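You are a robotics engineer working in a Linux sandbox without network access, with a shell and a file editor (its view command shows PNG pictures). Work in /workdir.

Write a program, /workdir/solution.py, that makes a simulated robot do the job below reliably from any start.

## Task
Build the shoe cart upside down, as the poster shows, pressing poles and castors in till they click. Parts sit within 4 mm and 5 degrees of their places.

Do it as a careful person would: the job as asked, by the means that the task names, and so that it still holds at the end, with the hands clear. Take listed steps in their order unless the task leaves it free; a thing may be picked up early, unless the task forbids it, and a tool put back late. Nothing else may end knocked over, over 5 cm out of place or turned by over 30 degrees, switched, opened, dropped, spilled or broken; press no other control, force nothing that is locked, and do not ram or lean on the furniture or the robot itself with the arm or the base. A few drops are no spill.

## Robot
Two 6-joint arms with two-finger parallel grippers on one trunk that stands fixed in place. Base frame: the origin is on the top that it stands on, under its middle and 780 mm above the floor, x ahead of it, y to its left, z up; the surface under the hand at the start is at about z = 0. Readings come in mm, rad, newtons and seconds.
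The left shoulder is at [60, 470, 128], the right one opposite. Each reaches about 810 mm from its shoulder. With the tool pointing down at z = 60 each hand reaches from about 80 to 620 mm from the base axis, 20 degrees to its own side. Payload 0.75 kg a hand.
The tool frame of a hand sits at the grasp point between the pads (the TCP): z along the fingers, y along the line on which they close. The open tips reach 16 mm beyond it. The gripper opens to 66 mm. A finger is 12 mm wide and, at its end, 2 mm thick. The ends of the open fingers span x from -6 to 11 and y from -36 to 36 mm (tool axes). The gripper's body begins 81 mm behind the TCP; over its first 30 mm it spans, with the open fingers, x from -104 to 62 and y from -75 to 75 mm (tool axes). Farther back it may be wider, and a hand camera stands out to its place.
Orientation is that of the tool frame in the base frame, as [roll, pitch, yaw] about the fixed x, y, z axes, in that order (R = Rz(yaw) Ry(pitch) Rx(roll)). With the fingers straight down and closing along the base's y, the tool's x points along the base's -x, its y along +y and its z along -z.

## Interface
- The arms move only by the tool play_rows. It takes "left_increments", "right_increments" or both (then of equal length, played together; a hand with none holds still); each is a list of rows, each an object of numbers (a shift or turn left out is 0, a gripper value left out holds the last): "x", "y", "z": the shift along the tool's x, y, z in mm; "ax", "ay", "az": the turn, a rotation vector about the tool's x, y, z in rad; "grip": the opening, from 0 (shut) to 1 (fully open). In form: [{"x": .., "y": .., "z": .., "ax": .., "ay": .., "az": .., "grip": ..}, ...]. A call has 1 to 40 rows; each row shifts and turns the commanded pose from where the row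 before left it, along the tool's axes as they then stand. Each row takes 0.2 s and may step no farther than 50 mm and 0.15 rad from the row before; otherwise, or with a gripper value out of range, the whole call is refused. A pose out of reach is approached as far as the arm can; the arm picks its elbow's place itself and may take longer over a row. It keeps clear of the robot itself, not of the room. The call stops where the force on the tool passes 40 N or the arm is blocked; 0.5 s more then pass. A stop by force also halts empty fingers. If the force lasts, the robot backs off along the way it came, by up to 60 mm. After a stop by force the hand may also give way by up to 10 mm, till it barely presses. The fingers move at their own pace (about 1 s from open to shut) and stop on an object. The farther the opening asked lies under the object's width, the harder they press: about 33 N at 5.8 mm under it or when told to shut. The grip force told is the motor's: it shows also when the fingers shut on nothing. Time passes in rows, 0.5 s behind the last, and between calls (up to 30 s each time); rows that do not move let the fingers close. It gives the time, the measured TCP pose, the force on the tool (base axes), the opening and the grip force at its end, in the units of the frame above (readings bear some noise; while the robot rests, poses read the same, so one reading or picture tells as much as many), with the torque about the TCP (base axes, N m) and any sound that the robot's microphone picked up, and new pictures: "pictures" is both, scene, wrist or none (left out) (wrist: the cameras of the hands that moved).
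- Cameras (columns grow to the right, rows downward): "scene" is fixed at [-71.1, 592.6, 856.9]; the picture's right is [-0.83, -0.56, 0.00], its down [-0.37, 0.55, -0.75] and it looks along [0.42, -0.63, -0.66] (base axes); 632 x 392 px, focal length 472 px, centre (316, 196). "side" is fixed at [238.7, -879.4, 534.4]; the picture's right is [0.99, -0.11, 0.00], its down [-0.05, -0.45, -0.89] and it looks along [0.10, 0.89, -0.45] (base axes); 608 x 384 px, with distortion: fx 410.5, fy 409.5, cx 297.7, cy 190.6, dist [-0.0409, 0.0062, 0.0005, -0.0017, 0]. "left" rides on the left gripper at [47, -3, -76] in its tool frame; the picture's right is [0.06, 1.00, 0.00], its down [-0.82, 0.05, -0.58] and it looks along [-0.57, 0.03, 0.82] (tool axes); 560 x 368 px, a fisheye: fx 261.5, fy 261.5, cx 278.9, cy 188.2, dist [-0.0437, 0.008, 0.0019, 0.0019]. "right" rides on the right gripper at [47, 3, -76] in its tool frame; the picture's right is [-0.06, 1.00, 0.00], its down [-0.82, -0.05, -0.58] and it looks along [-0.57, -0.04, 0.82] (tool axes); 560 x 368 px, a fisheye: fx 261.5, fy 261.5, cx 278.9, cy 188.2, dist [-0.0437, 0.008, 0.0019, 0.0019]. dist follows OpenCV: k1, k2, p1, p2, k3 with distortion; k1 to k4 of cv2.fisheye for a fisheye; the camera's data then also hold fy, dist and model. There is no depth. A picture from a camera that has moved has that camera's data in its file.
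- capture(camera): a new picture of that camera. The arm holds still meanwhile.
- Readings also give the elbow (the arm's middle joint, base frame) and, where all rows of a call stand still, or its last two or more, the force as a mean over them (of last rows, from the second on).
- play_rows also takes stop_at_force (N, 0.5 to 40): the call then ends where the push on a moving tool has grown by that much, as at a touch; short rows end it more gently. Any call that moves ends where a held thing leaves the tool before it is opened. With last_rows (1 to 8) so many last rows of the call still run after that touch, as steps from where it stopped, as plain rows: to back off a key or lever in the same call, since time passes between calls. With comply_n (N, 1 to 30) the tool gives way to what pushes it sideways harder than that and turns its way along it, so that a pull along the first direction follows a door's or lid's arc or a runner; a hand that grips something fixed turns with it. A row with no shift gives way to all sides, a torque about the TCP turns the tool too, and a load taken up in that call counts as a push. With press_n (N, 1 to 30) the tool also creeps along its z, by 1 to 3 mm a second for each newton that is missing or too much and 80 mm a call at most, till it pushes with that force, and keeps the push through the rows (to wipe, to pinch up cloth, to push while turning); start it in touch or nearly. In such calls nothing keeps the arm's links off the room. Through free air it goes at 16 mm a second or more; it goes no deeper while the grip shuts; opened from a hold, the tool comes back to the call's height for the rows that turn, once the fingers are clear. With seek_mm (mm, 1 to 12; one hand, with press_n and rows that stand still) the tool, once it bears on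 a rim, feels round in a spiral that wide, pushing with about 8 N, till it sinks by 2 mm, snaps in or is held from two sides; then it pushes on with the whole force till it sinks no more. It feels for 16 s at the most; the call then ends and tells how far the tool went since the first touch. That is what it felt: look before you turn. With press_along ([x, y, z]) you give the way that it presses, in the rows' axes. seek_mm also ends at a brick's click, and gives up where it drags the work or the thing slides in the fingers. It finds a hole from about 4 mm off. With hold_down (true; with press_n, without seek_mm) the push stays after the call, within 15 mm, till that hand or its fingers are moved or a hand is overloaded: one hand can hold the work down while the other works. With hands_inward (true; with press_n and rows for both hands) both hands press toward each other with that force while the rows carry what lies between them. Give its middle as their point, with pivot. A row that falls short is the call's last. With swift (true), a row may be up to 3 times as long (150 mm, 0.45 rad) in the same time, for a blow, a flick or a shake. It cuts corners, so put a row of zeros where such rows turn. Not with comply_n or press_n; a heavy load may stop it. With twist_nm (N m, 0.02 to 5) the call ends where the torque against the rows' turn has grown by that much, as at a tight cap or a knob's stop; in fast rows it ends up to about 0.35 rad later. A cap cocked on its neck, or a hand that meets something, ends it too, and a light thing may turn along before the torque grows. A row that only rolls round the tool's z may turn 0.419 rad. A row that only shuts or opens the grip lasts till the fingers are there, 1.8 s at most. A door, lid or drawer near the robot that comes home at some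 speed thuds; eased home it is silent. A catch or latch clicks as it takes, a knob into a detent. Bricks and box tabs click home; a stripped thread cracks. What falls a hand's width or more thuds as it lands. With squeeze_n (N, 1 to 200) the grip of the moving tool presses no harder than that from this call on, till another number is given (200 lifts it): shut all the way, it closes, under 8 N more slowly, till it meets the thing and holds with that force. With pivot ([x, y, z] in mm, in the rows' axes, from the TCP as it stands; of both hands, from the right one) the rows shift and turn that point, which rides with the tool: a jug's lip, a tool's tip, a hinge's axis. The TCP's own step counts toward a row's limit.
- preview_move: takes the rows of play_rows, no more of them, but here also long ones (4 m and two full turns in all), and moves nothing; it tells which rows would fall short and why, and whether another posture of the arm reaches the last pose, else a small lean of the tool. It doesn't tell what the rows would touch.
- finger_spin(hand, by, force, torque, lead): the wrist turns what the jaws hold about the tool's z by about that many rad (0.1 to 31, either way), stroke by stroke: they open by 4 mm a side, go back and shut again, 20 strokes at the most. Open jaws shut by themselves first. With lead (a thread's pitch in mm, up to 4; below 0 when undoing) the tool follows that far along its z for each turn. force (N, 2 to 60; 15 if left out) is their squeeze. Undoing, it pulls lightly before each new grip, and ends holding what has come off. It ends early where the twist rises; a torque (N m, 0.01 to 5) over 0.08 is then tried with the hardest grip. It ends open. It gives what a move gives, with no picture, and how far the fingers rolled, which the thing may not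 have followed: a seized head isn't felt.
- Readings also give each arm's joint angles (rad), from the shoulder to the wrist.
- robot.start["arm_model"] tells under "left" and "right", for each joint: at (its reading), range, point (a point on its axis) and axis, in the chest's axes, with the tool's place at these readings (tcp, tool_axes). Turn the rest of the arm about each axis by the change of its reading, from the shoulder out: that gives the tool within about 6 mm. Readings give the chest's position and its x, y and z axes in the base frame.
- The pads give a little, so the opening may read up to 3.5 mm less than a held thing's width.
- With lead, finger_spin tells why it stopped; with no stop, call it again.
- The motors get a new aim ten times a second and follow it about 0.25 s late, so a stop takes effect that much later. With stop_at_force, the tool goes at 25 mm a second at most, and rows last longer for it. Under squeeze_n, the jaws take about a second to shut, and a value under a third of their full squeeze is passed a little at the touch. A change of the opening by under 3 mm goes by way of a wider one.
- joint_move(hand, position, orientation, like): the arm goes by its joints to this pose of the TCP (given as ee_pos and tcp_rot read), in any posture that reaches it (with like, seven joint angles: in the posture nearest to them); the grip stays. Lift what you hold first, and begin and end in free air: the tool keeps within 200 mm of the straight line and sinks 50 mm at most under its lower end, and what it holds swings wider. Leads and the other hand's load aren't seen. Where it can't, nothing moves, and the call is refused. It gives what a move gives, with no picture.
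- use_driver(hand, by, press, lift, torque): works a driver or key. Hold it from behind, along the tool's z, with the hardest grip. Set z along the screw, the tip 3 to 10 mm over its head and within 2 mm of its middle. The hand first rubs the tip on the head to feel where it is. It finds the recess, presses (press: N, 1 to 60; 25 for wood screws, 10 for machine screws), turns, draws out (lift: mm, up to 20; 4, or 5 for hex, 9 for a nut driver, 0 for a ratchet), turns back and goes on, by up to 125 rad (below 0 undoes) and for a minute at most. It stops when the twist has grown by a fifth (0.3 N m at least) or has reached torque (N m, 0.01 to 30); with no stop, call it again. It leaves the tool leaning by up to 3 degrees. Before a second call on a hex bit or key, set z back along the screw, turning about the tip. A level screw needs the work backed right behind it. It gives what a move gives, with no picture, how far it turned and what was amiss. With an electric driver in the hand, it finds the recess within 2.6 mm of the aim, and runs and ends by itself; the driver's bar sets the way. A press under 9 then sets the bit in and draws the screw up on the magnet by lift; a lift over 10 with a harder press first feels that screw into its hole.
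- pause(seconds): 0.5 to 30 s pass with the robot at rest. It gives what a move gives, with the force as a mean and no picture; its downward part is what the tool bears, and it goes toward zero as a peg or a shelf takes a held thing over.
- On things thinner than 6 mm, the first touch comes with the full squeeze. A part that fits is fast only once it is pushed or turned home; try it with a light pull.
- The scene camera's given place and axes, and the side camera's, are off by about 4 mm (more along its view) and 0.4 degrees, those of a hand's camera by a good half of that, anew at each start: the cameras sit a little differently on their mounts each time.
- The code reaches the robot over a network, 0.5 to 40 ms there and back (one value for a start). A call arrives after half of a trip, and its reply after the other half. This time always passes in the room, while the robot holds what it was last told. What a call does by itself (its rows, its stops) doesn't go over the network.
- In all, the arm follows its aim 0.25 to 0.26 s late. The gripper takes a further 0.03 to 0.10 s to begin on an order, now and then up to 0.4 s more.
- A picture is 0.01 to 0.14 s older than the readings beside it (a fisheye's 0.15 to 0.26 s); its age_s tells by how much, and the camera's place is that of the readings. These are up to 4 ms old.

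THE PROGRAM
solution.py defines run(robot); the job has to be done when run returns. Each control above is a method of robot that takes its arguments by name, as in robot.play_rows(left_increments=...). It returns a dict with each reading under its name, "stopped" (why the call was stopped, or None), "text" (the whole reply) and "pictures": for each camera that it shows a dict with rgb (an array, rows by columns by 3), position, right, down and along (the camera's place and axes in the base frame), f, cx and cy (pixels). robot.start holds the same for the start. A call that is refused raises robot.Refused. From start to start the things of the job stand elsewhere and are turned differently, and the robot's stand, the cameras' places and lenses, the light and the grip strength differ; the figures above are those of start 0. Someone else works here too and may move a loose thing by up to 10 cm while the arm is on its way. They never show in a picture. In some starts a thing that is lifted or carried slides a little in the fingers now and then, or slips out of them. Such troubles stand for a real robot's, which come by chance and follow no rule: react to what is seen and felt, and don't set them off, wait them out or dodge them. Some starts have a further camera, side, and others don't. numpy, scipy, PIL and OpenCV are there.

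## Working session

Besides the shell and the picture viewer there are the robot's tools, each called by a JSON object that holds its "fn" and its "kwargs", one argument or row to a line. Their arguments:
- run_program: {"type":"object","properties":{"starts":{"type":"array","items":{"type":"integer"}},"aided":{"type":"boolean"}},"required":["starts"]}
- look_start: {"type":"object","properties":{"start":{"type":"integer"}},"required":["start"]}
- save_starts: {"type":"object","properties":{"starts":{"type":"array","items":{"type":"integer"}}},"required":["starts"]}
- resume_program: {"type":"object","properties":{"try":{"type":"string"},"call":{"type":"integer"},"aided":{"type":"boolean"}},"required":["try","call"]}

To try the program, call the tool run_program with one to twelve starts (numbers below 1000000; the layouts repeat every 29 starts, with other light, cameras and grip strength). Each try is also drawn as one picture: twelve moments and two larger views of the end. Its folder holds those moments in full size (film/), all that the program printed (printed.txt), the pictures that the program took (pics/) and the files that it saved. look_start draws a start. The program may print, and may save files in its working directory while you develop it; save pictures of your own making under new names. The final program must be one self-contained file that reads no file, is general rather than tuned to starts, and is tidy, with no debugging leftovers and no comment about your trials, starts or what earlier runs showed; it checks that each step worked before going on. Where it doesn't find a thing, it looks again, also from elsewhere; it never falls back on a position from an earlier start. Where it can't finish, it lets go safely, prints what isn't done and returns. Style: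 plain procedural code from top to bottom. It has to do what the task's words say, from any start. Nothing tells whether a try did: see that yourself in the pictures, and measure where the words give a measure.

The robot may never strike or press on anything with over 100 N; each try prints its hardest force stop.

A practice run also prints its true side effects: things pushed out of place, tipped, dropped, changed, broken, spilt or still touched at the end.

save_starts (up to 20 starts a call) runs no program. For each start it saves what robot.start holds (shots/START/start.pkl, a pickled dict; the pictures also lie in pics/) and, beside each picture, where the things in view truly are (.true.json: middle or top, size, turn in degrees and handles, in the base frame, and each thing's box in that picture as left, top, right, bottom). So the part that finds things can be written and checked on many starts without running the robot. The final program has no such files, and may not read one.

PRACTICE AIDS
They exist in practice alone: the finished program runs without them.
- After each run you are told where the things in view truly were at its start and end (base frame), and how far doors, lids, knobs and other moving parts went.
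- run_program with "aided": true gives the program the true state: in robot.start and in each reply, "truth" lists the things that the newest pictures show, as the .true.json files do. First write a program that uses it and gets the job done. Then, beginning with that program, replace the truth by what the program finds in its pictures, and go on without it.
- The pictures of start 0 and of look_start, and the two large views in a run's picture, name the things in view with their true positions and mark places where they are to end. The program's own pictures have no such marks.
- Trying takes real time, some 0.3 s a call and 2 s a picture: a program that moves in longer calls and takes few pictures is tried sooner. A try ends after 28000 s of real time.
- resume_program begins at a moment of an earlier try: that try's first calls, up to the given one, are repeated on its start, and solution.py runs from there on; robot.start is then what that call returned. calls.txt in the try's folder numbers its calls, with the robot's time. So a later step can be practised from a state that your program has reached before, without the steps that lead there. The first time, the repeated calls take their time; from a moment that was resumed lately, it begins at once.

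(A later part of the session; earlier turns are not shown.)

{"fn": "run_program", "kwargs": {
  "starts": [60,91,66,67,69,79,83,70,80,63,75],
  "aided": false
}}

```text
start 60: the program ran to its end; ended at 1110 s after 632 calls; force stops 0; side effects: none; picture: runs/037_start60/film.png
truly, at the start (base frame, mm): white cart shelf middle [385.0, 5.0, 17.0], turned 0.0 degrees; blue cart shelf middle [385.0, 270.0, 17.0], turned 0.0 degrees; castor sleeve middle [218.0, -233.0, 25.0], turned -59.0 degrees; castor sleeve middle [291.0, -218.0, 25.0], turned 12.0 degrees; castor sleeve middle [188.0, -175.0, 11.0], turned 87.0 degrees; castor sleeve middle [593.0, -117.0, 17.0], turned -81.0 degrees; cart pole middle [385.0, -273.0, 28.0], turned -90.0 degrees; castor middle [269.0, -173.0, 35.0], turned -90.0 degrees; cart pole middle [385.0, -313.0, 28.0], turned -90.0 degrees; castor middle [354.0, -173.0, 35.0], turned -90.0 degrees; cart pole middle [385.0, -353.0, 28.0], turned -90.0 degrees; castor middle [468.0, -166.0, 33.0], turned -126.0 degrees; cart pole middle [385.0, -393.0, 28.0], turned -90.0 degrees; castor middle [543.0, -203.0, 16.0], turned 129.0 degrees; sponge middle [290.0, 500.0, 16.0]; lid of the brown polish middle [280.0, -480.0, 16.0], turned -80.0 degrees
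truly, at the end (base frame, mm): white cart shelf middle [385.0, 6.0, 17.0], turned 0.0 degrees; blue cart shelf middle [385.0, 6.0, 285.0], turned -180.0 degrees; castor sleeve middle [551.0, 109.0, 319.0], turned -45.0 degrees; castor sleeve middle [220.0, -97.0, 319.0], turned -93.0 degrees; castor sleeve middle [552.0, -94.0, 319.0], turned -64.0 degrees; castor sleeve middle [218.0, 106.0, 319.0], turned -99.0 degrees; cart pole middle [220.0, -96.0, 162.0], turned -90.0 degrees; castor middle [558.0, -84.0, 343.0], turned -29.0 degrees; cart pole middle [218.0, 107.0, 162.0], turned 14.0 degrees; castor middle [554.0, 98.0, 343.0], turned -167.0 degrees; cart pole middle [553.0, -94.0, 162.0], turned -87.0 degrees; castor middle [229.0, -91.0, 343.0], turned -61.0 degrees; cart pole middle [551.0, 109.0, 162.0], turned -45.0 degrees; castor middle [224.0, 116.0, 343.0], turned -30.0 degrees; sponge middle [290.0, 500.0, 16.0]; lid of the brown polish middle [280.0, -480.0, 16.0], turned -80.0 degrees
truly, parts that move: first cart wheel pair turns from 0 (shut) to 360 (open) degrees: -0 at the start, -0 to 3.7 on the way, 3.7 at the end; spray bottle trigger turns from 0 (shut) to 20 (open) degrees: -0 at the start, -0 to -0 on the way, -0 at the end; second cart wheel pair turns from 0 (shut) to 360 (open) degrees: -0 at the start, -1.6 to 0.4 on the way, -1.6 at the end; third cart wheel pair turns from 0 (shut) to 360 (open) degrees: -2.2 at the start, -2.2 to -1.8 on the way, -2 at the end; fourth cart wheel pair turns from 0 (shut) to 360 (open) degrees: 8.7 at the start, 8.7 to 11.2 on the way, 10.7 at the end; middle drawer of the bench slides from 0 (shut) to 360 (open) mm: 0 at the start, 0 to 0 on the way, 0 at the end

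start 91: the program ran to its end; ended at 1344 s after 764 calls; force stops 0; side effects: none; picture: runs/037_start91/film.png
truly, at the start (base frame, mm): white cart shelf middle [382.0, 113.0, 17.0], turned -2.0 degrees; blue cart shelf middle [455.0, 290.0, 31.0], turned -9.0 degrees; castor sleeve middle [210.0, -25.0, 11.0], turned -170.0 degrees; castor sleeve middle [308.0, -133.0, 25.0], turned 55.0 degrees; castor sleeve middle [381.0, -136.0, 25.0], turned 38.0 degrees; castor sleeve middle [594.0, -137.0, 17.0], turned -150.0 degrees; cart pole middle [385.0, -174.0, 28.0], turned -90.0 degrees; castor middle [164.0, -99.0, 8.0], turned 99.0 degrees; cart pole middle [385.0, -214.0, 28.0], turned -90.0 degrees; castor middle [512.0, -39.0, 26.0], turned 90.0 degrees; cart pole middle [385.0, -254.0, 28.0], turned -90.0 degrees; castor middle [480.0, -133.0, 16.0], turned -89.0 degrees; cart pole middle [385.0, -294.0, 28.0], turned -90.0 degrees; castor middle [576.0, -30.0, 18.0], turned 52.0 degrees; cart parts board middle [385.0, -179.0, 14.0], turned -90.0 degrees; first cart wheel pair middle [145.0, -102.0, 23.0], turned to 7.9 degrees (shut 0.0, open 360.0)
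truly, at the end (base frame, mm): white cart shelf middle [385.0, 112.0, 17.0], turned -1.0 degrees; blue cart shelf middle [385.0, 112.0, 284.0], turned 179.0 degrees; castor sleeve middle [549.0, 6.0, 318.0], turned 161.0 degrees; castor sleeve middle [553.0, 209.0, 318.0], turned 67.0 degrees; castor sleeve middle [220.0, 217.0, 319.0], turned 84.0 degrees; castor sleeve middle [216.0, 15.0, 319.0], turned -137.0 degrees; cart pole middle [554.0, 209.0, 162.0], turned 0.0 degrees; castor middle [226.0, 17.0, 343.0], turned -77.0 degrees; cart pole middle [548.0, 6.0, 162.0], turned -76.0 degrees; castor middle [556.0, 198.0, 343.0], turned -166.0 degrees; cart pole middle [221.0, 217.0, 162.0], turned 17.0 degrees; castor middle [558.0, 11.0, 343.0], turned -63.0 degrees; cart pole middle [216.0, 14.0, 162.0], turned -46.0 degrees; castor middle [217.0, 207.0, 343.0], turned 161.0 degrees; fourth cart wheel pair middle [217.0, 207.0, 367.0], turned to 1.1 degrees (shut 0.0, open 360.0); lid of the black polish middle [330.0, -480.0, 16.0], turned -115.0 degrees
truly, parts that move: first cart wheel pair turns from 0 (shut) to 360 (open) degrees: 7.9 at the start, 7.9 to 8.8 on the way, 8.4 at the end; third cart wheel pair turns from 0 (shut) to 360 (open) degrees: -0.5 at the start, -1.2 to -0 on the way, -1.2 at the end; second cart wheel pair turns from 0 (shut) to 360 (open) degrees: 6.3 at the start, -0.2 to 6.6 on the way, 3.9 at the end; fourth cart wheel pair turns from 0 (shut) to 360 (open) degrees: 1.1 at the start, -0.2 to 1.8 on the way, 1.1 at the end; spray bottle trigger turns from 0 (shut) to 20 (open) degrees: -0 at the start, -0 to -0 on the way, -0 at the end

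start 66: the program ran to its end; ended at 1333 s after 759 calls; force stops 0; side effects: none; picture: runs/037_start66/film.png
truly, at the start (base frame, mm): white cart shelf middle [385.0, 5.0, 17.0], turned 0.0 degrees; blue cart shelf middle [385.0, 270.0, 17.0], turned 0.0 degrees; castor sleeve middle [256.0, -220.0, 25.0], turned -90.0 degrees; castor sleeve middle [177.0, -324.0, 11.0], turned -80.0 degrees; castor sleeve middle [606.0, -77.0, 17.0], turned 173.0 degrees; castor sleeve middle [644.0, -138.0, 17.0], turned -14.0 degrees; cart pole middle [384.0, -267.0, 28.0], turned -90.0 degrees; castor middle [268.0, -167.0, 35.0], turned -90.0 degrees; cart pole middle [384.0, -307.0, 28.0], turned -90.0 degrees; castor middle [353.0, -167.0, 35.0], turned -90.0 degrees; cart pole middle [384.0, -347.0, 28.0], turned -90.0 degrees; castor middle [172.0, -183.0, 31.0], turned 45.0 degrees; cart pole middle [384.0, -387.0, 28.0], turned -90.0 degrees; castor middle [595.0, -198.0, 8.0], turned 91.0 degrees; sponge middle [290.0, 500.0, 16.0]; spray bottle trigger middle [616.0, 462.0, 225.0], turned to -0.0 degrees (shut 0.0, open 20.0)
truly, at the end (base frame, mm): white cart shelf middle [386.0, 1.0, 17.0], turned 0.0 degrees; blue cart shelf middle [386.0, 1.0, 285.0], turned 180.0 degrees; castor sleeve middle [219.0, 103.0, 319.0], turned -141.0 degrees; castor sleeve middle [552.0, -100.0, 318.0], turned 130.0 degrees; castor sleeve middle [552.0, 103.0, 318.0], turned 157.0 degrees; castor sleeve middle [219.0, -100.0, 319.0], turned -42.0 degrees; cart pole middle [219.0, 103.0, 162.0], turned 13.0 degrees; castor middle [555.0, 92.0, 343.0], turned -165.0 degrees; cart pole middle [552.0, -100.0, 162.0], turned -85.0 degrees; castor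 middle [230.0, 100.0, 343.0], turned -104.0 degrees; cart pole middle [552.0, 103.0, 162.0], turned -50.0 degrees; castor middle [557.0, -91.0, 343.0], turned -29.0 degrees; cart pole middle [219.0, -100.0, 162.0], turned -74.0 degrees; castor middle [229.0, -95.0, 343.0], turned -60.0 degrees; lid of the brown polish middle [280.0, -480.0, 16.0], turned -80.0 degrees; sponge middle [290.0, 500.0, 16.0]
truly, parts that move: spray bottle trigger turns from 0 (shut) to 20 (open) degrees: -0 at the start, -0 to -0 on the way, -0 at the end; first cart wheel pair turns from 0 (shut) to 360 (open) degrees: -0 at the start, -0.2 to 4.2 on the way, 4.1 at the end; second cart wheel pair turns from 0 (shut) to 360 (open) degrees: -0 at the start, -0.1 to 0.4 on the way, 0.1 at the end; third cart wheel pair turns from 0 (shut) to 360 (open) degrees: -35.1 at the start, -36.7 to -35.1 on the way, -36.6 at the end; fourth cart wheel pair turns from 0 (shut) to 360 (open) degrees: 25.5 at the start, 25.2 to 26.4 on the way, 25.2 at the end; middle drawer of the bench slides from 0 (shut) to 360 (open) mm: 0 at the start, 0 to 0 on the way, 0 at the end; right drawer of the bench slides from 0 (shut) to 360 (open) mm: 0 at the start, 0 to 0 on the way, 0 at the end

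start 67: the program ran to its end; ended at 1298 s after 775 calls; force stops 0; side effects: none; picture: runs/037_start67/film.png
truly, at the start (base frame, mm): white cart shelf middle [385.0, 5.0, 17.0], turned 0.0 degrees; blue cart shelf middle [385.0, 270.0, 17.0], turned 0.0 degrees; castor sleeve middle [174.0, -214.0, 11.0], turned 91.0 degrees; castor sleeve middle [350.0, -215.0, 25.0], turned 0.0 degrees; castor sleeve middle [608.0, -123.0, 17.0], turned -9.0 degrees; castor sleeve middle [436.0, -147.0, 25.0], turned -115.0 degrees; cart pole middle [385.0, -273.0, 28.0], turned -90.0 degrees; castor middle [277.0, -207.0, 26.0], turned -3.0 degrees; cart pole middle [385.0, -313.0, 28.0], turned -90.0 degrees; castor middle [354.0, -173.0, 35.0], turned -90.0 degrees; cart pole middle [385.0, -353.0, 28.0], turned -90.0 degrees; castor middle [620.0, -223.0, 8.0], turned -11.0 degrees; cart pole middle [385.0, -393.0, 28.0], turned -90.0 degrees; castor middle [458.0, -223.0, 16.0], turned -115.0 degrees; first cart wheel pair middle [278.0, -198.0, 48.0], turned to -2.3 degrees (shut 0.0, open 360.0); sponge middle [290.0, 500.0, 16.0]
truly, at the end (base frame, mm): white cart shelf middle [385.0, 30.0, 17.0], turned 1.0 degrees; blue cart shelf middle [385.0, 30.0, 285.0], turned -179.0 degrees; castor sleeve middle [552.0, -70.0, 319.0], turned 2.0 degrees; castor sleeve middle [217.0, 129.0, 319.0], turned -32.0 degrees; castor sleeve middle [220.0, -74.0, 319.0], turned -24.0 degrees; castor sleeve middle [550.0, 133.0, 319.0], turned 65.0 degrees; cart pole middle [550.0, 133.0, 162.0], turned -58.0 degrees; castor middle [229.0, -68.0, 343.0], turned -58.0 degrees; cart pole middle [217.0, 129.0, 162.0], turned 15.0 degrees; castor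 middle [551.0, 122.0, 343.0], turned -177.0 degrees; cart pole middle [553.0, -70.0, 162.0], turned -89.0 degrees; castor middle [225.0, 137.0, 343.0], turned -42.0 degrees; cart pole middle [220.0, -74.0, 162.0], turned -89.0 degrees; castor middle [558.0, -60.0, 343.0], turned -27.0 degrees; lid of the brown polish middle [280.0, -480.0, 16.0], turned -80.0 degrees; sponge middle [290.0, 500.0, 16.0]
truly, parts that move: first cart wheel pair turns from 0 (shut) to 360 (open) degrees: -2.3 at the start, -2.4 to 0.4 on the way, 0.4 at the end; second cart wheel pair turns from 0 (shut) to 360 (open) degrees: -0 at the start, -5.4 to 2.9 on the way, 2.9 at the end; fourth cart wheel pair turns from 0 (shut) to 360 (open) degrees: -0.6 at the start, -1.3 to 0.3 on the way, -1.3 at the end; third cart wheel pair turns from 0 (shut) to 360 (open) degrees: 6.6 at the start, 6.5 to 7.5 on the way, 6.6 at the end; middle drawer of the bench slides from 0 (shut) to 360 (open) mm: 0 at the start, 0 to 0 on the way, 0 at the end; spray bottle trigger turns from 0 (shut) to 20 (open) degrees: -0 at the start, -0 to -0 on the way, -0 at the end

start 69: the program ran to its end; ended at 1535 s after 911 calls; force stops 4, the hardest at 56 N; side effects: none; picture: runs/037_start69/film.png
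truly, at the start (base frame, mm): white cart shelf middle [385.0, 10.0, 17.0], turned 0.0 degrees; blue cart shelf middle [385.0, 270.0, 17.0], turned 0.0 degrees; castor sleeve middle [181.0, -222.0, 11.0], turned -94.0 degrees; castor sleeve middle [186.0, -157.0, 11.0], turned -90.0 degrees; castor sleeve middle [183.0, -246.0, 11.0], turned 83.0 degrees; castor sleeve middle [577.0, -218.0, 17.0], turned 129.0 degrees; cart pole middle [385.0, -273.0, 28.0], turned -90.0 degrees; castor middle [269.0, -173.0, 35.0], turned -90.0 degrees; cart pole middle [385.0, -313.0, 28.0], turned -90.0 degrees; castor middle [354.0, -173.0, 35.0], turned -90.0 degrees; cart pole middle [385.0, -353.0, 28.0], turned -90.0 degrees; castor middle [425.0, -137.0, 25.0], turned -90.0 degrees; cart pole middle [385.0, -393.0, 28.0], turned -90.0 degrees; castor middle [524.0, -173.0, 35.0], turned -90.0 degrees; sponge middle [290.0, 500.0, 16.0]; lid of the brown polish middle [280.0, -480.0, 16.0], turned -80.0 degrees
truly, at the end (base frame, mm): white cart shelf middle [384.0, 10.0, 17.0], turned 1.0 degrees; blue cart shelf middle [384.0, 10.0, 285.0], turned -179.0 degrees; castor sleeve middle [219.0, -94.0, 319.0], turned -147.0 degrees; castor sleeve middle [548.0, 115.0, 319.0], turned 85.0 degrees; castor sleeve middle [552.0, -88.0, 319.0], turned -170.0 degrees; castor sleeve middle [215.0, 108.0, 319.0], turned 115.0 degrees; cart pole middle [552.0, -88.0, 162.0], turned -88.0 degrees; castor middle [557.0, -78.0, 343.0], turned -29.0 degrees; cart pole middle [215.0, 109.0, 162.0], turned 21.0 degrees; castor middle [551.0, 105.0, 343.0], turned -163.0 degrees; cart pole middle [219.0, -94.0, 162.0], turned -86.0 degrees; castor middle [212.0, 98.0, 343.0], turned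 166.0 degrees; cart pole middle [548.0, 115.0, 162.0], turned 5.0 degrees; castor middle [227.0, -86.0, 343.0], turned -42.0 degrees; lid of the brown polish middle [280.0, -480.0, 16.0], turned -80.0 degrees; sponge middle [290.0, 500.0, 16.0]
truly, parts that move: second cart wheel pair turns from 0 (shut) to 360 (open) degrees: -0 at the start, -21.3 to -0 on the way, -17.2 at the end; first cart wheel pair turns from 0 (shut) to 360 (open) degrees: -0 at the start, -0 to 5.4 on the way, 4.7 at the end; third cart wheel pair turns from 0 (shut) to 360 (open) degrees: 4.6 at the start, 2.9 to 4.7 on the way, 3.2 at the end; fourth cart wheel pair turns from 0 (shut) to 360 (open) degrees: -0 at the start, -0.8 to -0 on the way, -0.8 at the end; spray bottle trigger turns from 0 (shut) to 20 (open) degrees: -0 at the start, -0 to -0 on the way, -0 at the end; middle drawer of the bench slides from 0 (shut) to 360 (open) mm: 0 at the start, 0 to 0 on the way, 0 at the end; right drawer of the bench slides from 0 (shut) to 360 (open) mm: 0 at the start, 0 to 0 on the way, 0 at the end

start 79: the program ran to its end; ended at 1455 s after 826 calls; force stops 0; side effects: none; picture: runs/037_start79/film.png
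truly, at the start (base frame, mm): white cart shelf middle [385.0, 110.0, 17.0], turned -4.0 degrees; blue cart shelf middle [435.0, 293.0, 38.0], turned -16.0 degrees; castor sleeve middle [202.0, -124.0, 25.0], turned -34.0 degrees; castor sleeve middle [377.0, -128.0, 25.0], turned -121.0 degrees; castor sleeve middle [487.0, -120.0, 25.0], turned 130.0 degrees; castor sleeve middle [591.0, 84.0, 17.0], turned -2.0 degrees; cart pole middle [371.0, -165.0, 28.0], turned -89.0 degrees; castor middle [206.0, -32.0, 25.0], turned 91.0 degrees; cart pole middle [371.0, -205.0, 28.0], turned -89.0 degrees; castor middle [339.0, -66.0, 35.0], turned -89.0 degrees; cart pole middle [372.0, -245.0, 28.0], turned -89.0 degrees; castor middle [451.0, -47.0, 28.0], turned -166.0 degrees; cart pole middle [373.0, -285.0, 28.0], turned -89.0 degrees; castor middle [598.0, -72.0, 18.0], turned 112.0 degrees; second cart wheel pair middle [341.0, -66.0, 59.0], turned to -0.0 degrees (shut 0.0, open 360.0); lid of the brown polish middle [280.0, -380.0, 16.0], turned -80.0 degrees
truly, at the end (base frame, mm): white cart shelf middle [381.0, 110.0, 17.0], turned -4.0 degrees; blue cart shelf middle [381.0, 110.0, 285.0], turned 176.0 degrees; castor sleeve middle [555.0, 198.0, 319.0], turned -30.0 degrees; castor sleeve middle [207.0, 21.0, 319.0], turned 128.0 degrees; castor sleeve middle [539.0, -4.0, 319.0], turned 72.0 degrees; castor sleeve middle [223.0, 224.0, 319.0], turned 25.0 degrees; cart pole middle [555.0, 198.0, 162.0], turned 2.0 degrees; castor middle [560.0, 188.0, 343.0], turned -154.0 degrees; cart pole middle [223.0, 224.0, 162.0], turned 10.0 degrees; castor middle [211.0, 32.0, 343.0], turned -20.0 degrees; cart pole middle [207.0, 21.0, 162.0], turned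 -50.0 degrees; castor middle [543.0, 6.0, 343.0], turned -21.0 degrees; cart pole middle [539.0, -4.0, 162.0], turned -12.0 degrees; castor middle [234.0, 222.0, 343.0], turned -97.0 degrees; fourth cart wheel pair middle [234.0, 222.0, 367.0], turned to 6.0 degrees (shut 0.0, open 360.0); lid of the black polish middle [330.0, -480.0, 16.0], turned -115.0 degrees
truly, parts that move: second cart wheel pair turns from 0 (shut) to 360 (open) degrees: -0 at the start, -0 to 1 on the way, 1 at the end; third cart wheel pair turns from 0 (shut) to 360 (open) degrees: 0.5 at the start, 0.5 to 2.1 on the way, 2.1 at the end; first cart wheel pair turns from 0 (shut) to 360 (open) degrees: 7 at the start, 7 to 9.6 on the way, 9.2 at the end; fourth cart wheel pair turns from 0 (shut) to 360 (open) degrees: 5 at the start, 4 to 6.1 on the way, 6 at the end; middle drawer of the bench slides from 0 (shut) to 360 (open) mm: 0 at the start, 0 to 0 on the way, 0 at the end; spray bottle trigger turns from 0 (shut) to 20 (open) degrees: -0 at the start, -0 to -0 on the way, -0 at the end

start 83: the program ran to its end; ended at 1302 s after 751 calls; force stops 0; side effects: none; picture: runs/037_start83/film.png
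truly, at the start (base frame, mm): white cart shelf middle [385.0, 55.0, 17.0], turned 0.0 degrees; blue cart shelf middle [385.0, 320.0, 17.0], turned 0.0 degrees; castor sleeve middle [389.0, -170.0, 25.0], turned -151.0 degrees; castor sleeve middle [152.0, -89.0, 11.0], turned 103.0 degrees; castor sleeve middle [581.0, -242.0, 17.0], turned -86.0 degrees; castor sleeve middle [441.0, -164.0, 25.0], turned 156.0 degrees; cart pole middle [385.0, -223.0, 28.0], turned -90.0 degrees; castor middle [188.0, -152.0, 18.0], turned -100.0 degrees; cart pole middle [385.0, -263.0, 28.0], turned -90.0 degrees; castor middle [490.0, -190.0, 26.0], turned -13.0 degrees; cart pole middle [385.0, -303.0, 28.0], turned -90.0 degrees; castor middle [586.0, -181.0, 8.0], turned -15.0 degrees; cart pole middle [385.0, -343.0, 28.0], turned -90.0 degrees; castor middle [724.0, -127.0, 44.0], turned -108.0 degrees; sponge middle [290.0, 550.0, 16.0]; cart parts board middle [385.0, -228.0, 14.0], turned -90.0 degrees
truly, at the end (base frame, mm): white cart shelf middle [385.0, 54.0, 17.0], turned 0.0 degrees; blue cart shelf middle [385.0, 54.0, 285.0], turned 180.0 degrees; castor sleeve middle [219.0, 156.0, 319.0], turned -65.0 degrees; castor sleeve middle [552.0, 156.0, 319.0], turned -166.0 degrees; castor sleeve middle [552.0, -48.0, 319.0], turned -89.0 degrees; castor sleeve middle [219.0, -47.0, 318.0], turned 80.0 degrees; cart pole middle [219.0, 156.0, 162.0], turned 14.0 degrees; castor middle [216.0, 146.0, 343.0], turned 163.0 degrees; cart pole middle [552.0, -48.0, 162.0], turned -92.0 degrees; castor middle [558.0, 146.0, 343.0], turned -149.0 degrees; cart pole middle [552.0, 155.0, 162.0], turned -7.0 degrees; castor middle [555.0, -37.0, 343.0], turned -16.0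 degrees; cart pole middle [219.0, -47.0, 162.0], turned -74.0 degrees; castor middle [227.0, -55.0, 343.0], turned -134.0 degrees; lid of the brown polish middle [280.0, -430.0, 16.0], turned -80.0 degrees; lid of the black polish middle [330.0, -530.0, 16.0], turned -115.0 degrees
truly, parts that move: first cart wheel pair turns from 0 (shut) to 360 (open) degrees: -3.4 at the start, -3.4 to -1.5 on the way, -1.5 at the end; second cart wheel pair turns from 0 (shut) to 360 (open) degrees: -2.5 at the start, -2.5 to 9 on the way, 7.8 at the end; third cart wheel pair turns from 0 (shut) to 360 (open) degrees: 4.9 at the start, 4.1 to 5.6 on the way, 4.1 at the end; fourth cart wheel pair turns from 0 (shut) to 360 (open) degrees: -18.1 at the start, -18.1 to -13.2 on the way, -13.6 at the end; spray bottle trigger turns from 0 (shut) to 20 (open) degrees: -0 at the start, -0 to -0 on the way, -0 at the end

start 70: the program ran to its end; ended at 1397 s after 838 calls; force stops 0; side effects: none; picture: runs/037_start70/film.png
truly, at the start (base frame, mm): white cart shelf middle [385.0, 8.0, 21.0], turned 0.0 degrees; blue cart shelf middle [385.0, 270.0, 17.0], turned 0.0 degrees; castor sleeve middle [245.0, -214.0, 25.0], turned 92.0 degrees; castor sleeve middle [548.0, -220.0, 11.0], turned -93.0 degrees; castor sleeve middle [377.0, -195.0, 25.0], turned -87.0 degrees; castor sleeve middle [424.0, -186.0, 25.0], turned 77.0 degrees; cart pole middle [337.0, -245.0, 28.0], turned -87.0 degrees; castor middle [216.0, -152.0, 35.0], turned -87.0 degrees; cart pole middle [340.0, -285.0, 28.0], turned -87.0 degrees; castor middle [301.0, -147.0, 35.0], turned -87.0 degrees; cart pole middle [342.0, -325.0, 28.0], turned -87.0 degrees; castor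 middle [602.0, -155.0, 8.0], turned -9.0 degrees; cart pole middle [345.0, -365.0, 28.0], turned -87.0 degrees; castor middle [544.0, -182.0, 18.0], turned 148.0 degrees; second cart wheel pair middle [302.0, -147.0, 59.0], turned to -0.0 degrees (shut 0.0, open 360.0); first cart wheel pair middle [217.0, -152.0, 59.0], turned to -0.0 degrees (shut 0.0, open 360.0)
truly, at the end (base frame, mm): white cart shelf middle [396.0, -1.0, 21.0], turned -1.0 degrees; blue cart shelf middle [396.0, 9.0, 289.0], turned 179.0 degrees; castor sleeve middle [565.0, 110.0, 319.0], turned 89.0 degrees; castor sleeve middle [561.0, -93.0, 326.0], turned -27.0 degrees; castor sleeve middle [232.0, 115.0, 319.0], turned -105.0 degrees; castor sleeve middle [229.0, -88.0, 326.0], turned -4.0 degrees; cart pole middle [564.0, 103.0, 163.0], turned 88.0 degrees; castor middle [238.0, -82.0, 351.0], turned -60.0 degrees; cart pole middle [231.0, 109.0, 163.0], turned -44.0 degrees; castor middle [567.0, 99.0, 344.0], turned -167.0 degrees; cart pole middle [228.0, -94.0, 170.0], turned -72.0 degrees; castor middle [567.0, -83.0, 351.0], turned -30.0 degrees; cart pole middle [561.0, -100.0, 170.0], turned 2.0 degrees; castor middle [229.0, 105.0, 344.0], turned 165.0 degrees; sponge middle [290.0, 500.0, 16.0]; lid of the brown polish middle [280.0, -480.0, 16.0], turned -80.0 degrees
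truly, parts that move: second cart wheel pair turns from 0 (shut) to 360 (open) degrees: -0 at the start, -0.6 to 3.3 on the way, 2.7 at the end; first cart wheel pair turns from 0 (shut) to 360 (open) degrees: -0 at the start, -0 to 1.5 on the way, 1.5 at the end; fourth cart wheel pair turns from 0 (shut) to 360 (open) degrees: -16 at the start, -20.9 to -16 on the way, -17.8 at the end; third cart wheel pair turns from 0 (shut) to 360 (open) degrees: 6.1 at the start, 5.7 to 6.6 on the way, 5.7 at the end; middle drawer of the bench slides from 0 (shut) to 360 (open) mm: 0 at the start, 0 to 0 on the way, 0 at the end; spray bottle trigger turns from 0 (shut) to 20 (open) degrees: -0 at the start, -0 to -0 on the way, -0 at the end

start 80: the program ran to its end; ended at 1334 s after 766 calls; force stops 0; side effects: none; picture: runs/037_start80/film.png
truly, at the start (base frame, mm): white cart shelf middle [349.0, 19.0, 21.0], turned 1.0 degrees; blue cart shelf middle [335.0, 270.0, 17.0], turned 0.0 degrees; castor sleeve middle [127.0, -181.0, 11.0], turned 90.0 degrees; castor sleeve middle [249.0, -186.0, 25.0], turned -51.0 degrees; castor sleeve middle [570.0, -65.0, 17.0], turned 82.0 degrees; castor sleeve middle [455.0, -194.0, 25.0], turned -93.0 degrees; cart pole middle [326.0, -235.0, 28.0], turned -93.0 degrees; castor middle [216.0, -130.0, 35.0], turned -92.0 degrees; cart pole middle [324.0, -275.0, 28.0], turned -93.0 degrees; castor middle [300.0, -133.0, 35.0], turned -93.0 degrees; cart pole middle [322.0, -315.0, 28.0], turned -93.0 degrees; castor middle [386.0, -123.0, 28.0], turned -158.0 degrees; cart pole middle [320.0, -355.0, 28.0], turned -93.0 degrees; castor middle [546.0, -154.0, 18.0], turned 76.0 degrees;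 spray bottle trigger middle [566.0, 463.0, 225.0], turned to -0.0 degrees (shut 0.0, open 20.0); sponge middle [240.0, 500.0, 16.0]
truly, at the end (base frame, mm): white cart shelf middle [345.0, 20.0, 21.0], turned 1.0 degrees; blue cart shelf middle [346.0, 29.0, 288.0], turned -179.0 degrees; castor sleeve middle [177.0, 128.0, 319.0], turned 138.0 degrees; castor sleeve middle [510.0, 136.0, 319.0], turned -139.0 degrees; castor sleeve middle [514.0, -67.0, 325.0], turned 38.0 degrees; castor sleeve middle [181.0, -75.0, 326.0], turned 169.0 degrees; cart pole middle [510.0, 130.0, 162.0], turned -57.0 degrees; castor middle [510.0, 125.0, 344.0], turned -179.0 degrees; cart pole middle [514.0, -73.0, 169.0], turned 1.0 degrees; castor middle [174.0, -82.0, 351.0], turned 135.0 degrees; cart pole middle [177.0, 122.0, 163.0], turned 29.0 degrees; castor middle [518.0, -56.0, 350.0], turned -16.0 degrees; cart pole middle [182.0, -80.0, 170.0], turned -58.0 degrees; castor middle [172.0, 119.0, 345.0], turned 151.0 degrees; lid of the brown polish middle [230.0, -480.0, 16.0], turned -80.0 degrees; sponge middle [240.0, 500.0, 16.0]
truly, parts that move: spray bottle trigger turns from 0 (shut) to 20 (open) degrees: -0 at the start, -0 to -0 on the way, -0 at the end; second cart wheel pair turns from 0 (shut) to 360 (open) degrees: -0 at the start, -0 to 1.3 on the way, 1 at the end; first cart wheel pair turns from 0 (shut) to 360 (open) degrees: -0 at the start, -1.6 to -0 on the way, -1.6 at the end; third cart wheel pair turns from 0 (shut) to 360 (open) degrees: -7.6 at the start, -7.6 to -6.2 on the way, -6.5 at the end; fourth cart wheel pair turns from 0 (shut) to 360 (open) degrees: -5.9 at the start, -5.9 to -2.7 on the way, -2.8 at the end

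start 63: the program ran to its end; ended at 1638 s after 934 calls; force stops 0; side effects: none; picture: runs/037_start63/film.png
truly, at the start (base frame, mm): white cart shelf middle [385.0, 55.0, 17.0], turned 0.0 degrees; blue cart shelf middle [385.0, 320.0, 17.0], turned 0.0 degrees; castor sleeve middle [169.0, -91.0, 11.0], turned -87.0 degrees; castor sleeve middle [322.0, -151.0, 25.0], turned -106.0 degrees; castor sleeve middle [404.0, -145.0, 25.0], turned 167.0 degrees; castor sleeve middle [590.0, -235.0, 17.0], turned 74.0 degrees; cart pole middle [383.0, -205.0, 28.0], turned -90.0 degrees; castor middle [268.0, -104.0, 35.0], turned -90.0 degrees; cart pole middle [382.0, -245.0, 28.0], turned -90.0 degrees; castor middle [353.0, -105.0, 35.0], turned -90.0 degrees; cart pole middle [382.0, -285.0, 28.0], turned -90.0 degrees; castor middle [439.0, -92.0, 28.0], turned 170.0 degrees; cart pole middle [382.0, -325.0, 28.0], turned -90.0 degrees; castor middle [578.0, -97.0, 8.0], turned -150.0 degrees; first cart wheel pair middle [269.0, -104.0, 59.0], turned to -0.0 degrees (shut 0.0, open 360.0); second cart wheel pair middle [354.0, -105.0, 59.0], turned to -0.0 degrees (shut 0.0, open 360.0)
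truly, at the end (base frame, mm): white cart shelf middle [378.0, 64.0, 17.0], turned 0.0 degrees; blue cart shelf middle [378.0, 64.0, 285.0], turned -180.0 degrees; castor sleeve middle [545.0, -38.0, 319.0], turned -32.0 degrees; castor sleeve middle [212.0, 165.0, 319.0], turned -63.0 degrees; castor sleeve middle [212.0, -38.0, 319.0], turned 92.0 degrees; castor sleeve middle [544.0, 165.0, 319.0], turned 135.0 degrees; cart pole middle [545.0, -38.0, 162.0], turned -89.0 degrees; castor middle [222.0, -44.0, 343.0], turned -119.0 degrees; cart pole middle [212.0, 165.0, 162.0], turned 14.0 degrees; castor middle [222.0, 162.0, 343.0], turned -104.0 degrees; cart pole middle [545.0, 165.0, 162.0], turned -14.0 degrees; castor middle [544.0, 154.0, 343.0], turned 177.0 degrees; cart pole middle [212.0, -38.0, 162.0], turned -61.0 degrees; castor middle [555.0, -32.0, 343.0], turned -61.0 degrees; lid of the brown polish middle [280.0, -430.0, 16.0], turned -80.0 degrees; lid of the black polish middle [330.0, -530.0, 16.0], turned -115.0 degrees
truly, parts that move: first cart wheel pair turns from 0 (shut) to 360 (open) degrees: -0 at the start, -0 to 1.6 on the way, 1.2 at the end; second cart wheel pair turns from 0 (shut) to 360 (open) degrees: -0 at the start, -0 to 20.2 on the way, 20.1 at the end; middle drawer of the bench slides from 0 (shut) to 360 (open) mm: 0 at the start, 0 to 0 on the way, 0 at the end; third cart wheel pair turns from 0 (shut) to 360 (open) degrees: -0.8 at the start, -0.8 to 3.4 on the way, 3.1 at the end; spray bottle trigger turns from 0 (shut) to 20 (open) degrees: -0 at the start, -0 to -0 on the way, -0 at the end; fourth cart wheel pair turns from 0 (shut) to 360 (open) degrees: 6.1 at the start, -84 to 6.1 on the way, -83.9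 at the end

start 75: the program ran to its end; ended at 1422 s after 825 calls; force stops 0; side effects: none; picture: runs/037_start75/film.png
truly, at the start (base frame, mm): white cart shelf middle [335.0, 55.0, 17.0], turned 0.0 degrees; blue cart shelf middle [343.0, 319.0, 17.0], turned 0.0 degrees; castor sleeve middle [432.0, -187.0, 25.0], turned -2.0 degrees; castor sleeve middle [501.0, -97.0, 25.0], turned 138.0 degrees; castor sleeve middle [555.0, -127.0, 17.0], turned 76.0 degrees; castor sleeve middle [534.0, -150.0, 11.0], turned -89.0 degrees; cart pole middle [335.0, -223.0, 28.0], turned -90.0 degrees; castor middle [146.0, -134.0, 23.0], turned 0.0 degrees; cart pole middle [335.0, -263.0, 28.0], turned -90.0 degrees; castor middle [304.0, -123.0, 35.0], turned -90.0 degrees; cart pole middle [335.0, -303.0, 28.0], turned -90.0 degrees; castor middle [425.0, -109.0, 28.0], turned -170.0 degrees; cart pole middle [335.0, -343.0, 28.0], turned -90.0 degrees; castor middle [576.0, -64.0, 8.0], turned -1.0 degrees; spray bottle trigger middle [566.0, 513.0, 225.0], turned to -0.0 degrees (shut 0.0, open 20.0); lid of the black polish middle [280.0, -530.0, 16.0], turned -115.0 degrees
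truly, at the end (base frame, mm): white cart shelf middle [333.0, 59.0, 17.0], turned 0.0 degrees; blue cart shelf middle [333.0, 59.0, 285.0], turned -180.0 degrees; castor sleeve middle [499.0, -41.0, 319.0], turned -52.0 degrees; castor sleeve middle [498.0, 162.0, 319.0], turned 159.0 degrees; castor sleeve middle [167.0, -44.0, 319.0], turned 108.0 degrees; castor sleeve middle [166.0, 159.0, 319.0], turned -138.0 degrees; cart pole middle [167.0, -44.0, 162.0], turned -60.0 degrees; castor middle [495.0, 151.0, 343.0], turned 165.0 degrees; cart pole middle [165.0, 159.0, 162.0], turned 29.0 degrees; castor middle [176.0, -39.0, 343.0], turned -59.0 degrees; cart pole middle [500.0, -41.0, 162.0], turned -89.0 degrees; castor middle [503.0, -31.0, 343.0], turned -15.0 degrees; cart pole middle [498.0, 162.0, 162.0], turned -4.0 degrees; castor middle [171.0, 168.0, 343.0], turned -31.0 degrees; lid of the black polish middle [280.0, -530.0, 16.0], turned -115.0 degrees; lid of the brown polish middle [230.0, -430.0, 16.0], turned -80.0 degrees
truly, parts that move: spray bottle trigger turns from 0 (shut) to 20 (open) degrees: -0 at the start, -0 to -0 on the way, -0 at the end; second cart wheel pair turns from 0 (shut) to 360 (open) degrees: -0 at the start, -0.1 to 0.5 on the way, -0.1 at the end; third cart wheel pair turns from 0 (shut) to 360 (open) degrees: 0.5 at the start, -0 to 1.4 on the way, -0 at the end; first cart wheel pair turns from 0 (shut) to 360 (open) degrees: 1.4 at the start, 1.4 to 4.7 on the way, 3.6 at the end; fourth cart wheel pair turns from 0 (shut) to 360 (open) degrees: 8.4 at the start, 8.4 to 9.9 on the way, 8.9 at the end
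```

```bash
cd /workdir && grep -E "trying|giving|slipped|built|not fitted|NOCLICK|pop|thud" runs/037*/out.txt | cut -c1-220; for d in runs/037*; do echo $d; tail -n 3 $d/printed.txt | cut -c1-200; done
```

```text
runs/037_start60/out.txt:trying again: out of the right arm's reach
runs/037_start60/out.txt:the cart is built
runs/037_start63/out.txt:trying again: the sleeve is not where it was
runs/037_start63/out.txt:trying again: the left hand does not see the castor
runs/037_start63/out.txt:trying again: the left hand does not see the castor
runs/037_start63/out.txt:trying again: the castor was not turned as it had seemed
runs/037_start63/out.txt:[798 2247s]   HEARD ['heard: pop']
runs/037_start63/out.txt:[802 2262s]   HEARD ['heard: pop']
runs/037_start63/out.txt:[808 2281s]   HEARD ['heard: pop']
runs/037_start63/out.txt:[815 2308s]   NOCLICK 1
runs/037_start63/out.txt:the cart is built
runs/037_start66/out.txt:[749 2146s]   NOCLICK 1
runs/037_start66/out.txt:the cart is built
runs/037_start67/out.txt:trying again: the sleeve or its seat is not seen
runs/037_start67/out.txt:[662 1887s]   NOCLICK 1
runs/037_start67/out.txt:[671 1915s]   NOCLICK 2
runs/037_start67/out.txt:the cart is built
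runs/037_start69/out.txt:trying again: the right arm stopped: stopped in row 6 (right hand): the force on the tool passed its limit at 49 N (the readings are from after the stop); the commanded pose is now the measured o
runs/037_start69/out.txt:trying again: the right arm stopped: stopped in row 6 (right hand): the force on the tool passed its limit at 55 N (the readings are from after the stop); the commanded pose is now the measured o
runs/037_start69/out.txt:trying again: the right arm stopped: stopped in row 6 (right hand): the force on the tool passed its limit at 56 N (the readings are from after the stop); the commanded pose is now the measured o
runs/037_start69/out.txt:trying again: the right arm stopped: stopped in row 5 (right hand): the force on the tool passed its limit at 40 N (the readings are from after the stop); the commanded pose is now the measured o
runs/037_start69/out.txt:the cart is built
runs/037_start70/out.txt:trying again: the left hand does not see the castor
runs/037_start70/out.txt:[667 2010s]   NOCLICK 1
runs/037_start70/out.txt:[676 2045s]   NOCLICK 2
runs/037_start70/out.txt:[816 2402s]   NOCLICK 1
runs/037_start70/out.txt:[825 2429s]   NOCLICK 2
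runs/037_start70/out.txt:[833 2453s]   NOCLICK 3
runs/037_start70/out.txt:the cart is built
runs/037_start75/out.txt:trying again: the sleeve is not where it was
runs/037_start75/out.txt:[612 1773s]   NOCLICK 1
runs/037_start75/out.txt:[620 1804s]   NOCLICK 2
runs/037_start75/out.txt:the cart is built
runs/037_start79/out.txt:the cart is built
runs/037_start80/out.txt:the cart is built
runs/037_start83/out.txt:the cart is built
runs/037_start91/out.txt:trying again: out of the right arm's reach
runs/037_start91/out.txt:[757 2298s]   HEARD ['heard: pop']
runs/037_start91/out.txt:the cart is built
runs/037_start60
runs/037_start63
runs/037_start66
runs/037_start67
runs/037_start69
runs/037_start70
runs/037_start75
runs/037_start79
runs/037_start80
runs/037_start83
runs/037_start91
```

```bash
cd /workdir && grep -n -i -E "stop" runs/037_start69/out.txt | cut -c1-260 | head -40; wc -l runs/037_start69/out.txt
```

```text
226:[515 1489s]   STOPPED stopped in row 6 (right hand): the force on the tool passed its limit at 49 N (the readings are from after the stop); the commanded pose is now the measured one
227:[515 1489s]   TEXT stops so far: 1, the hardest at 49 N
228:[515 1489s]   TEXT stopped in row 6 (right hand): the force on the tool passed its limit at 49 N (the readings are from after the stop); the commanded pose is now the measured one
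230:[516 1490s]   TEXT stops so far: 1, the hardest at 49 N
231:[516 1490s]  ! pick the right arm stopped: stopped in row 6 (right hand): the force on the tool passed its limit at 49 N (the readings are from after the stop); the commanded pose is now the measured one
232:[516 1490s] ! fit_next the right arm stopped: stopped in row 6 (right hand): the force on the tool passed its limit at 49 N (the readings are from after the stop); the commanded pose is now the measured one
233:trying again: the right arm stopped: stopped in row 6 (right hand): the force on the tool passed its limit at 49 N (the readings are from after the stop); the commanded pose is now the measured one
234:[517 1493s] TEXT stops so far: 1, the hardest at 49 N
237:[518 1496s]   TEXT stops so far: 1, the hardest at 49 N
240:[526 1514s]   STOPPED stopped in row 6 (right hand): the force on the tool passed its limit at 55 N (the readings are from after the stop); the commanded pose is now the measured one
241:[526 1514s]   TEXT stopped in row 6 (right hand): the force on the tool passed its limit at 55 N (the readings are from after the stop); the commanded pose is now the measured one
243:[527 1515s]  ! pick the right arm stopped: stopped in row 6 (right hand): the force on the tool passed its limit at 55 N (the readings are from after the stop); the commanded pose is now the measured one
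244:[527 1515s] ! fit_next the right arm stopped: stopped in row 6 (right hand): the force on the tool passed its limit at 55 N (the readings are from after the stop); the commanded pose is now the measured one
245:trying again: the right arm stopped: stopped in row 6 (right hand): the force on the tool passed its limit at 55 N (the readings are from after the stop); the commanded pose is now the measured one
250:[536 1534s]   STOPPED stopped in row 6 (right hand): the force on the tool passed its limit at 56 N (the readings are from after the stop); the commanded pose is now the measured one
251:[536 1534s]   TEXT stopped in row 6 (right hand): the force on the tool passed its limit at 56 N (the readings are from after the stop); the commanded pose is now the measured one
253:[537 1535s]  ! pick the right arm stopped: stopped in row 6 (right hand): the force on the tool passed its limit at 56 N (the readings are from after the stop); the commanded pose is now the measured one
254:[537 1535s] ! fit_next the right arm stopped: stopped in row 6 (right hand): the force on the tool passed its limit at 56 N (the readings are from after the stop); the commanded pose is now the measured one
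255:trying again: the right arm stopped: stopped in row 6 (right hand): the force on the tool passed its limit at 56 N (the readings are from after the stop); the commanded pose is now the measured one
261:[547 1554s]   STOPPED stopped in row 5 (right hand): the force on the tool passed its limit at 40 N (the readings are from after the stop); the commanded pose is now the measured one
262:[547 1554s]   TEXT stopped in row 5 (right hand): the force on the tool passed its limit at 40 N (the readings are from after the stop); the commanded pose is now the measured one
264:[548 1555s]  ! pick the right arm stopped: stopped in row 5 (right hand): the force on the tool passed its limit at 40 N (the readings are from after the stop); the commanded pose is now the measured one
265:[548 1555s] ! fit_next the right arm stopped: stopped in row 5 (right hand): the force on the tool passed its limit at 40 N (the readings are from after the stop); the commanded pose is now the measured one
266:trying again: the right arm stopped: stopped in row 5 (right hand): the force on the tool passed its limit at 40 N (the readings are from after the stop); the commanded pose is now the measured one
490 runs/037_start69/out.txt
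```

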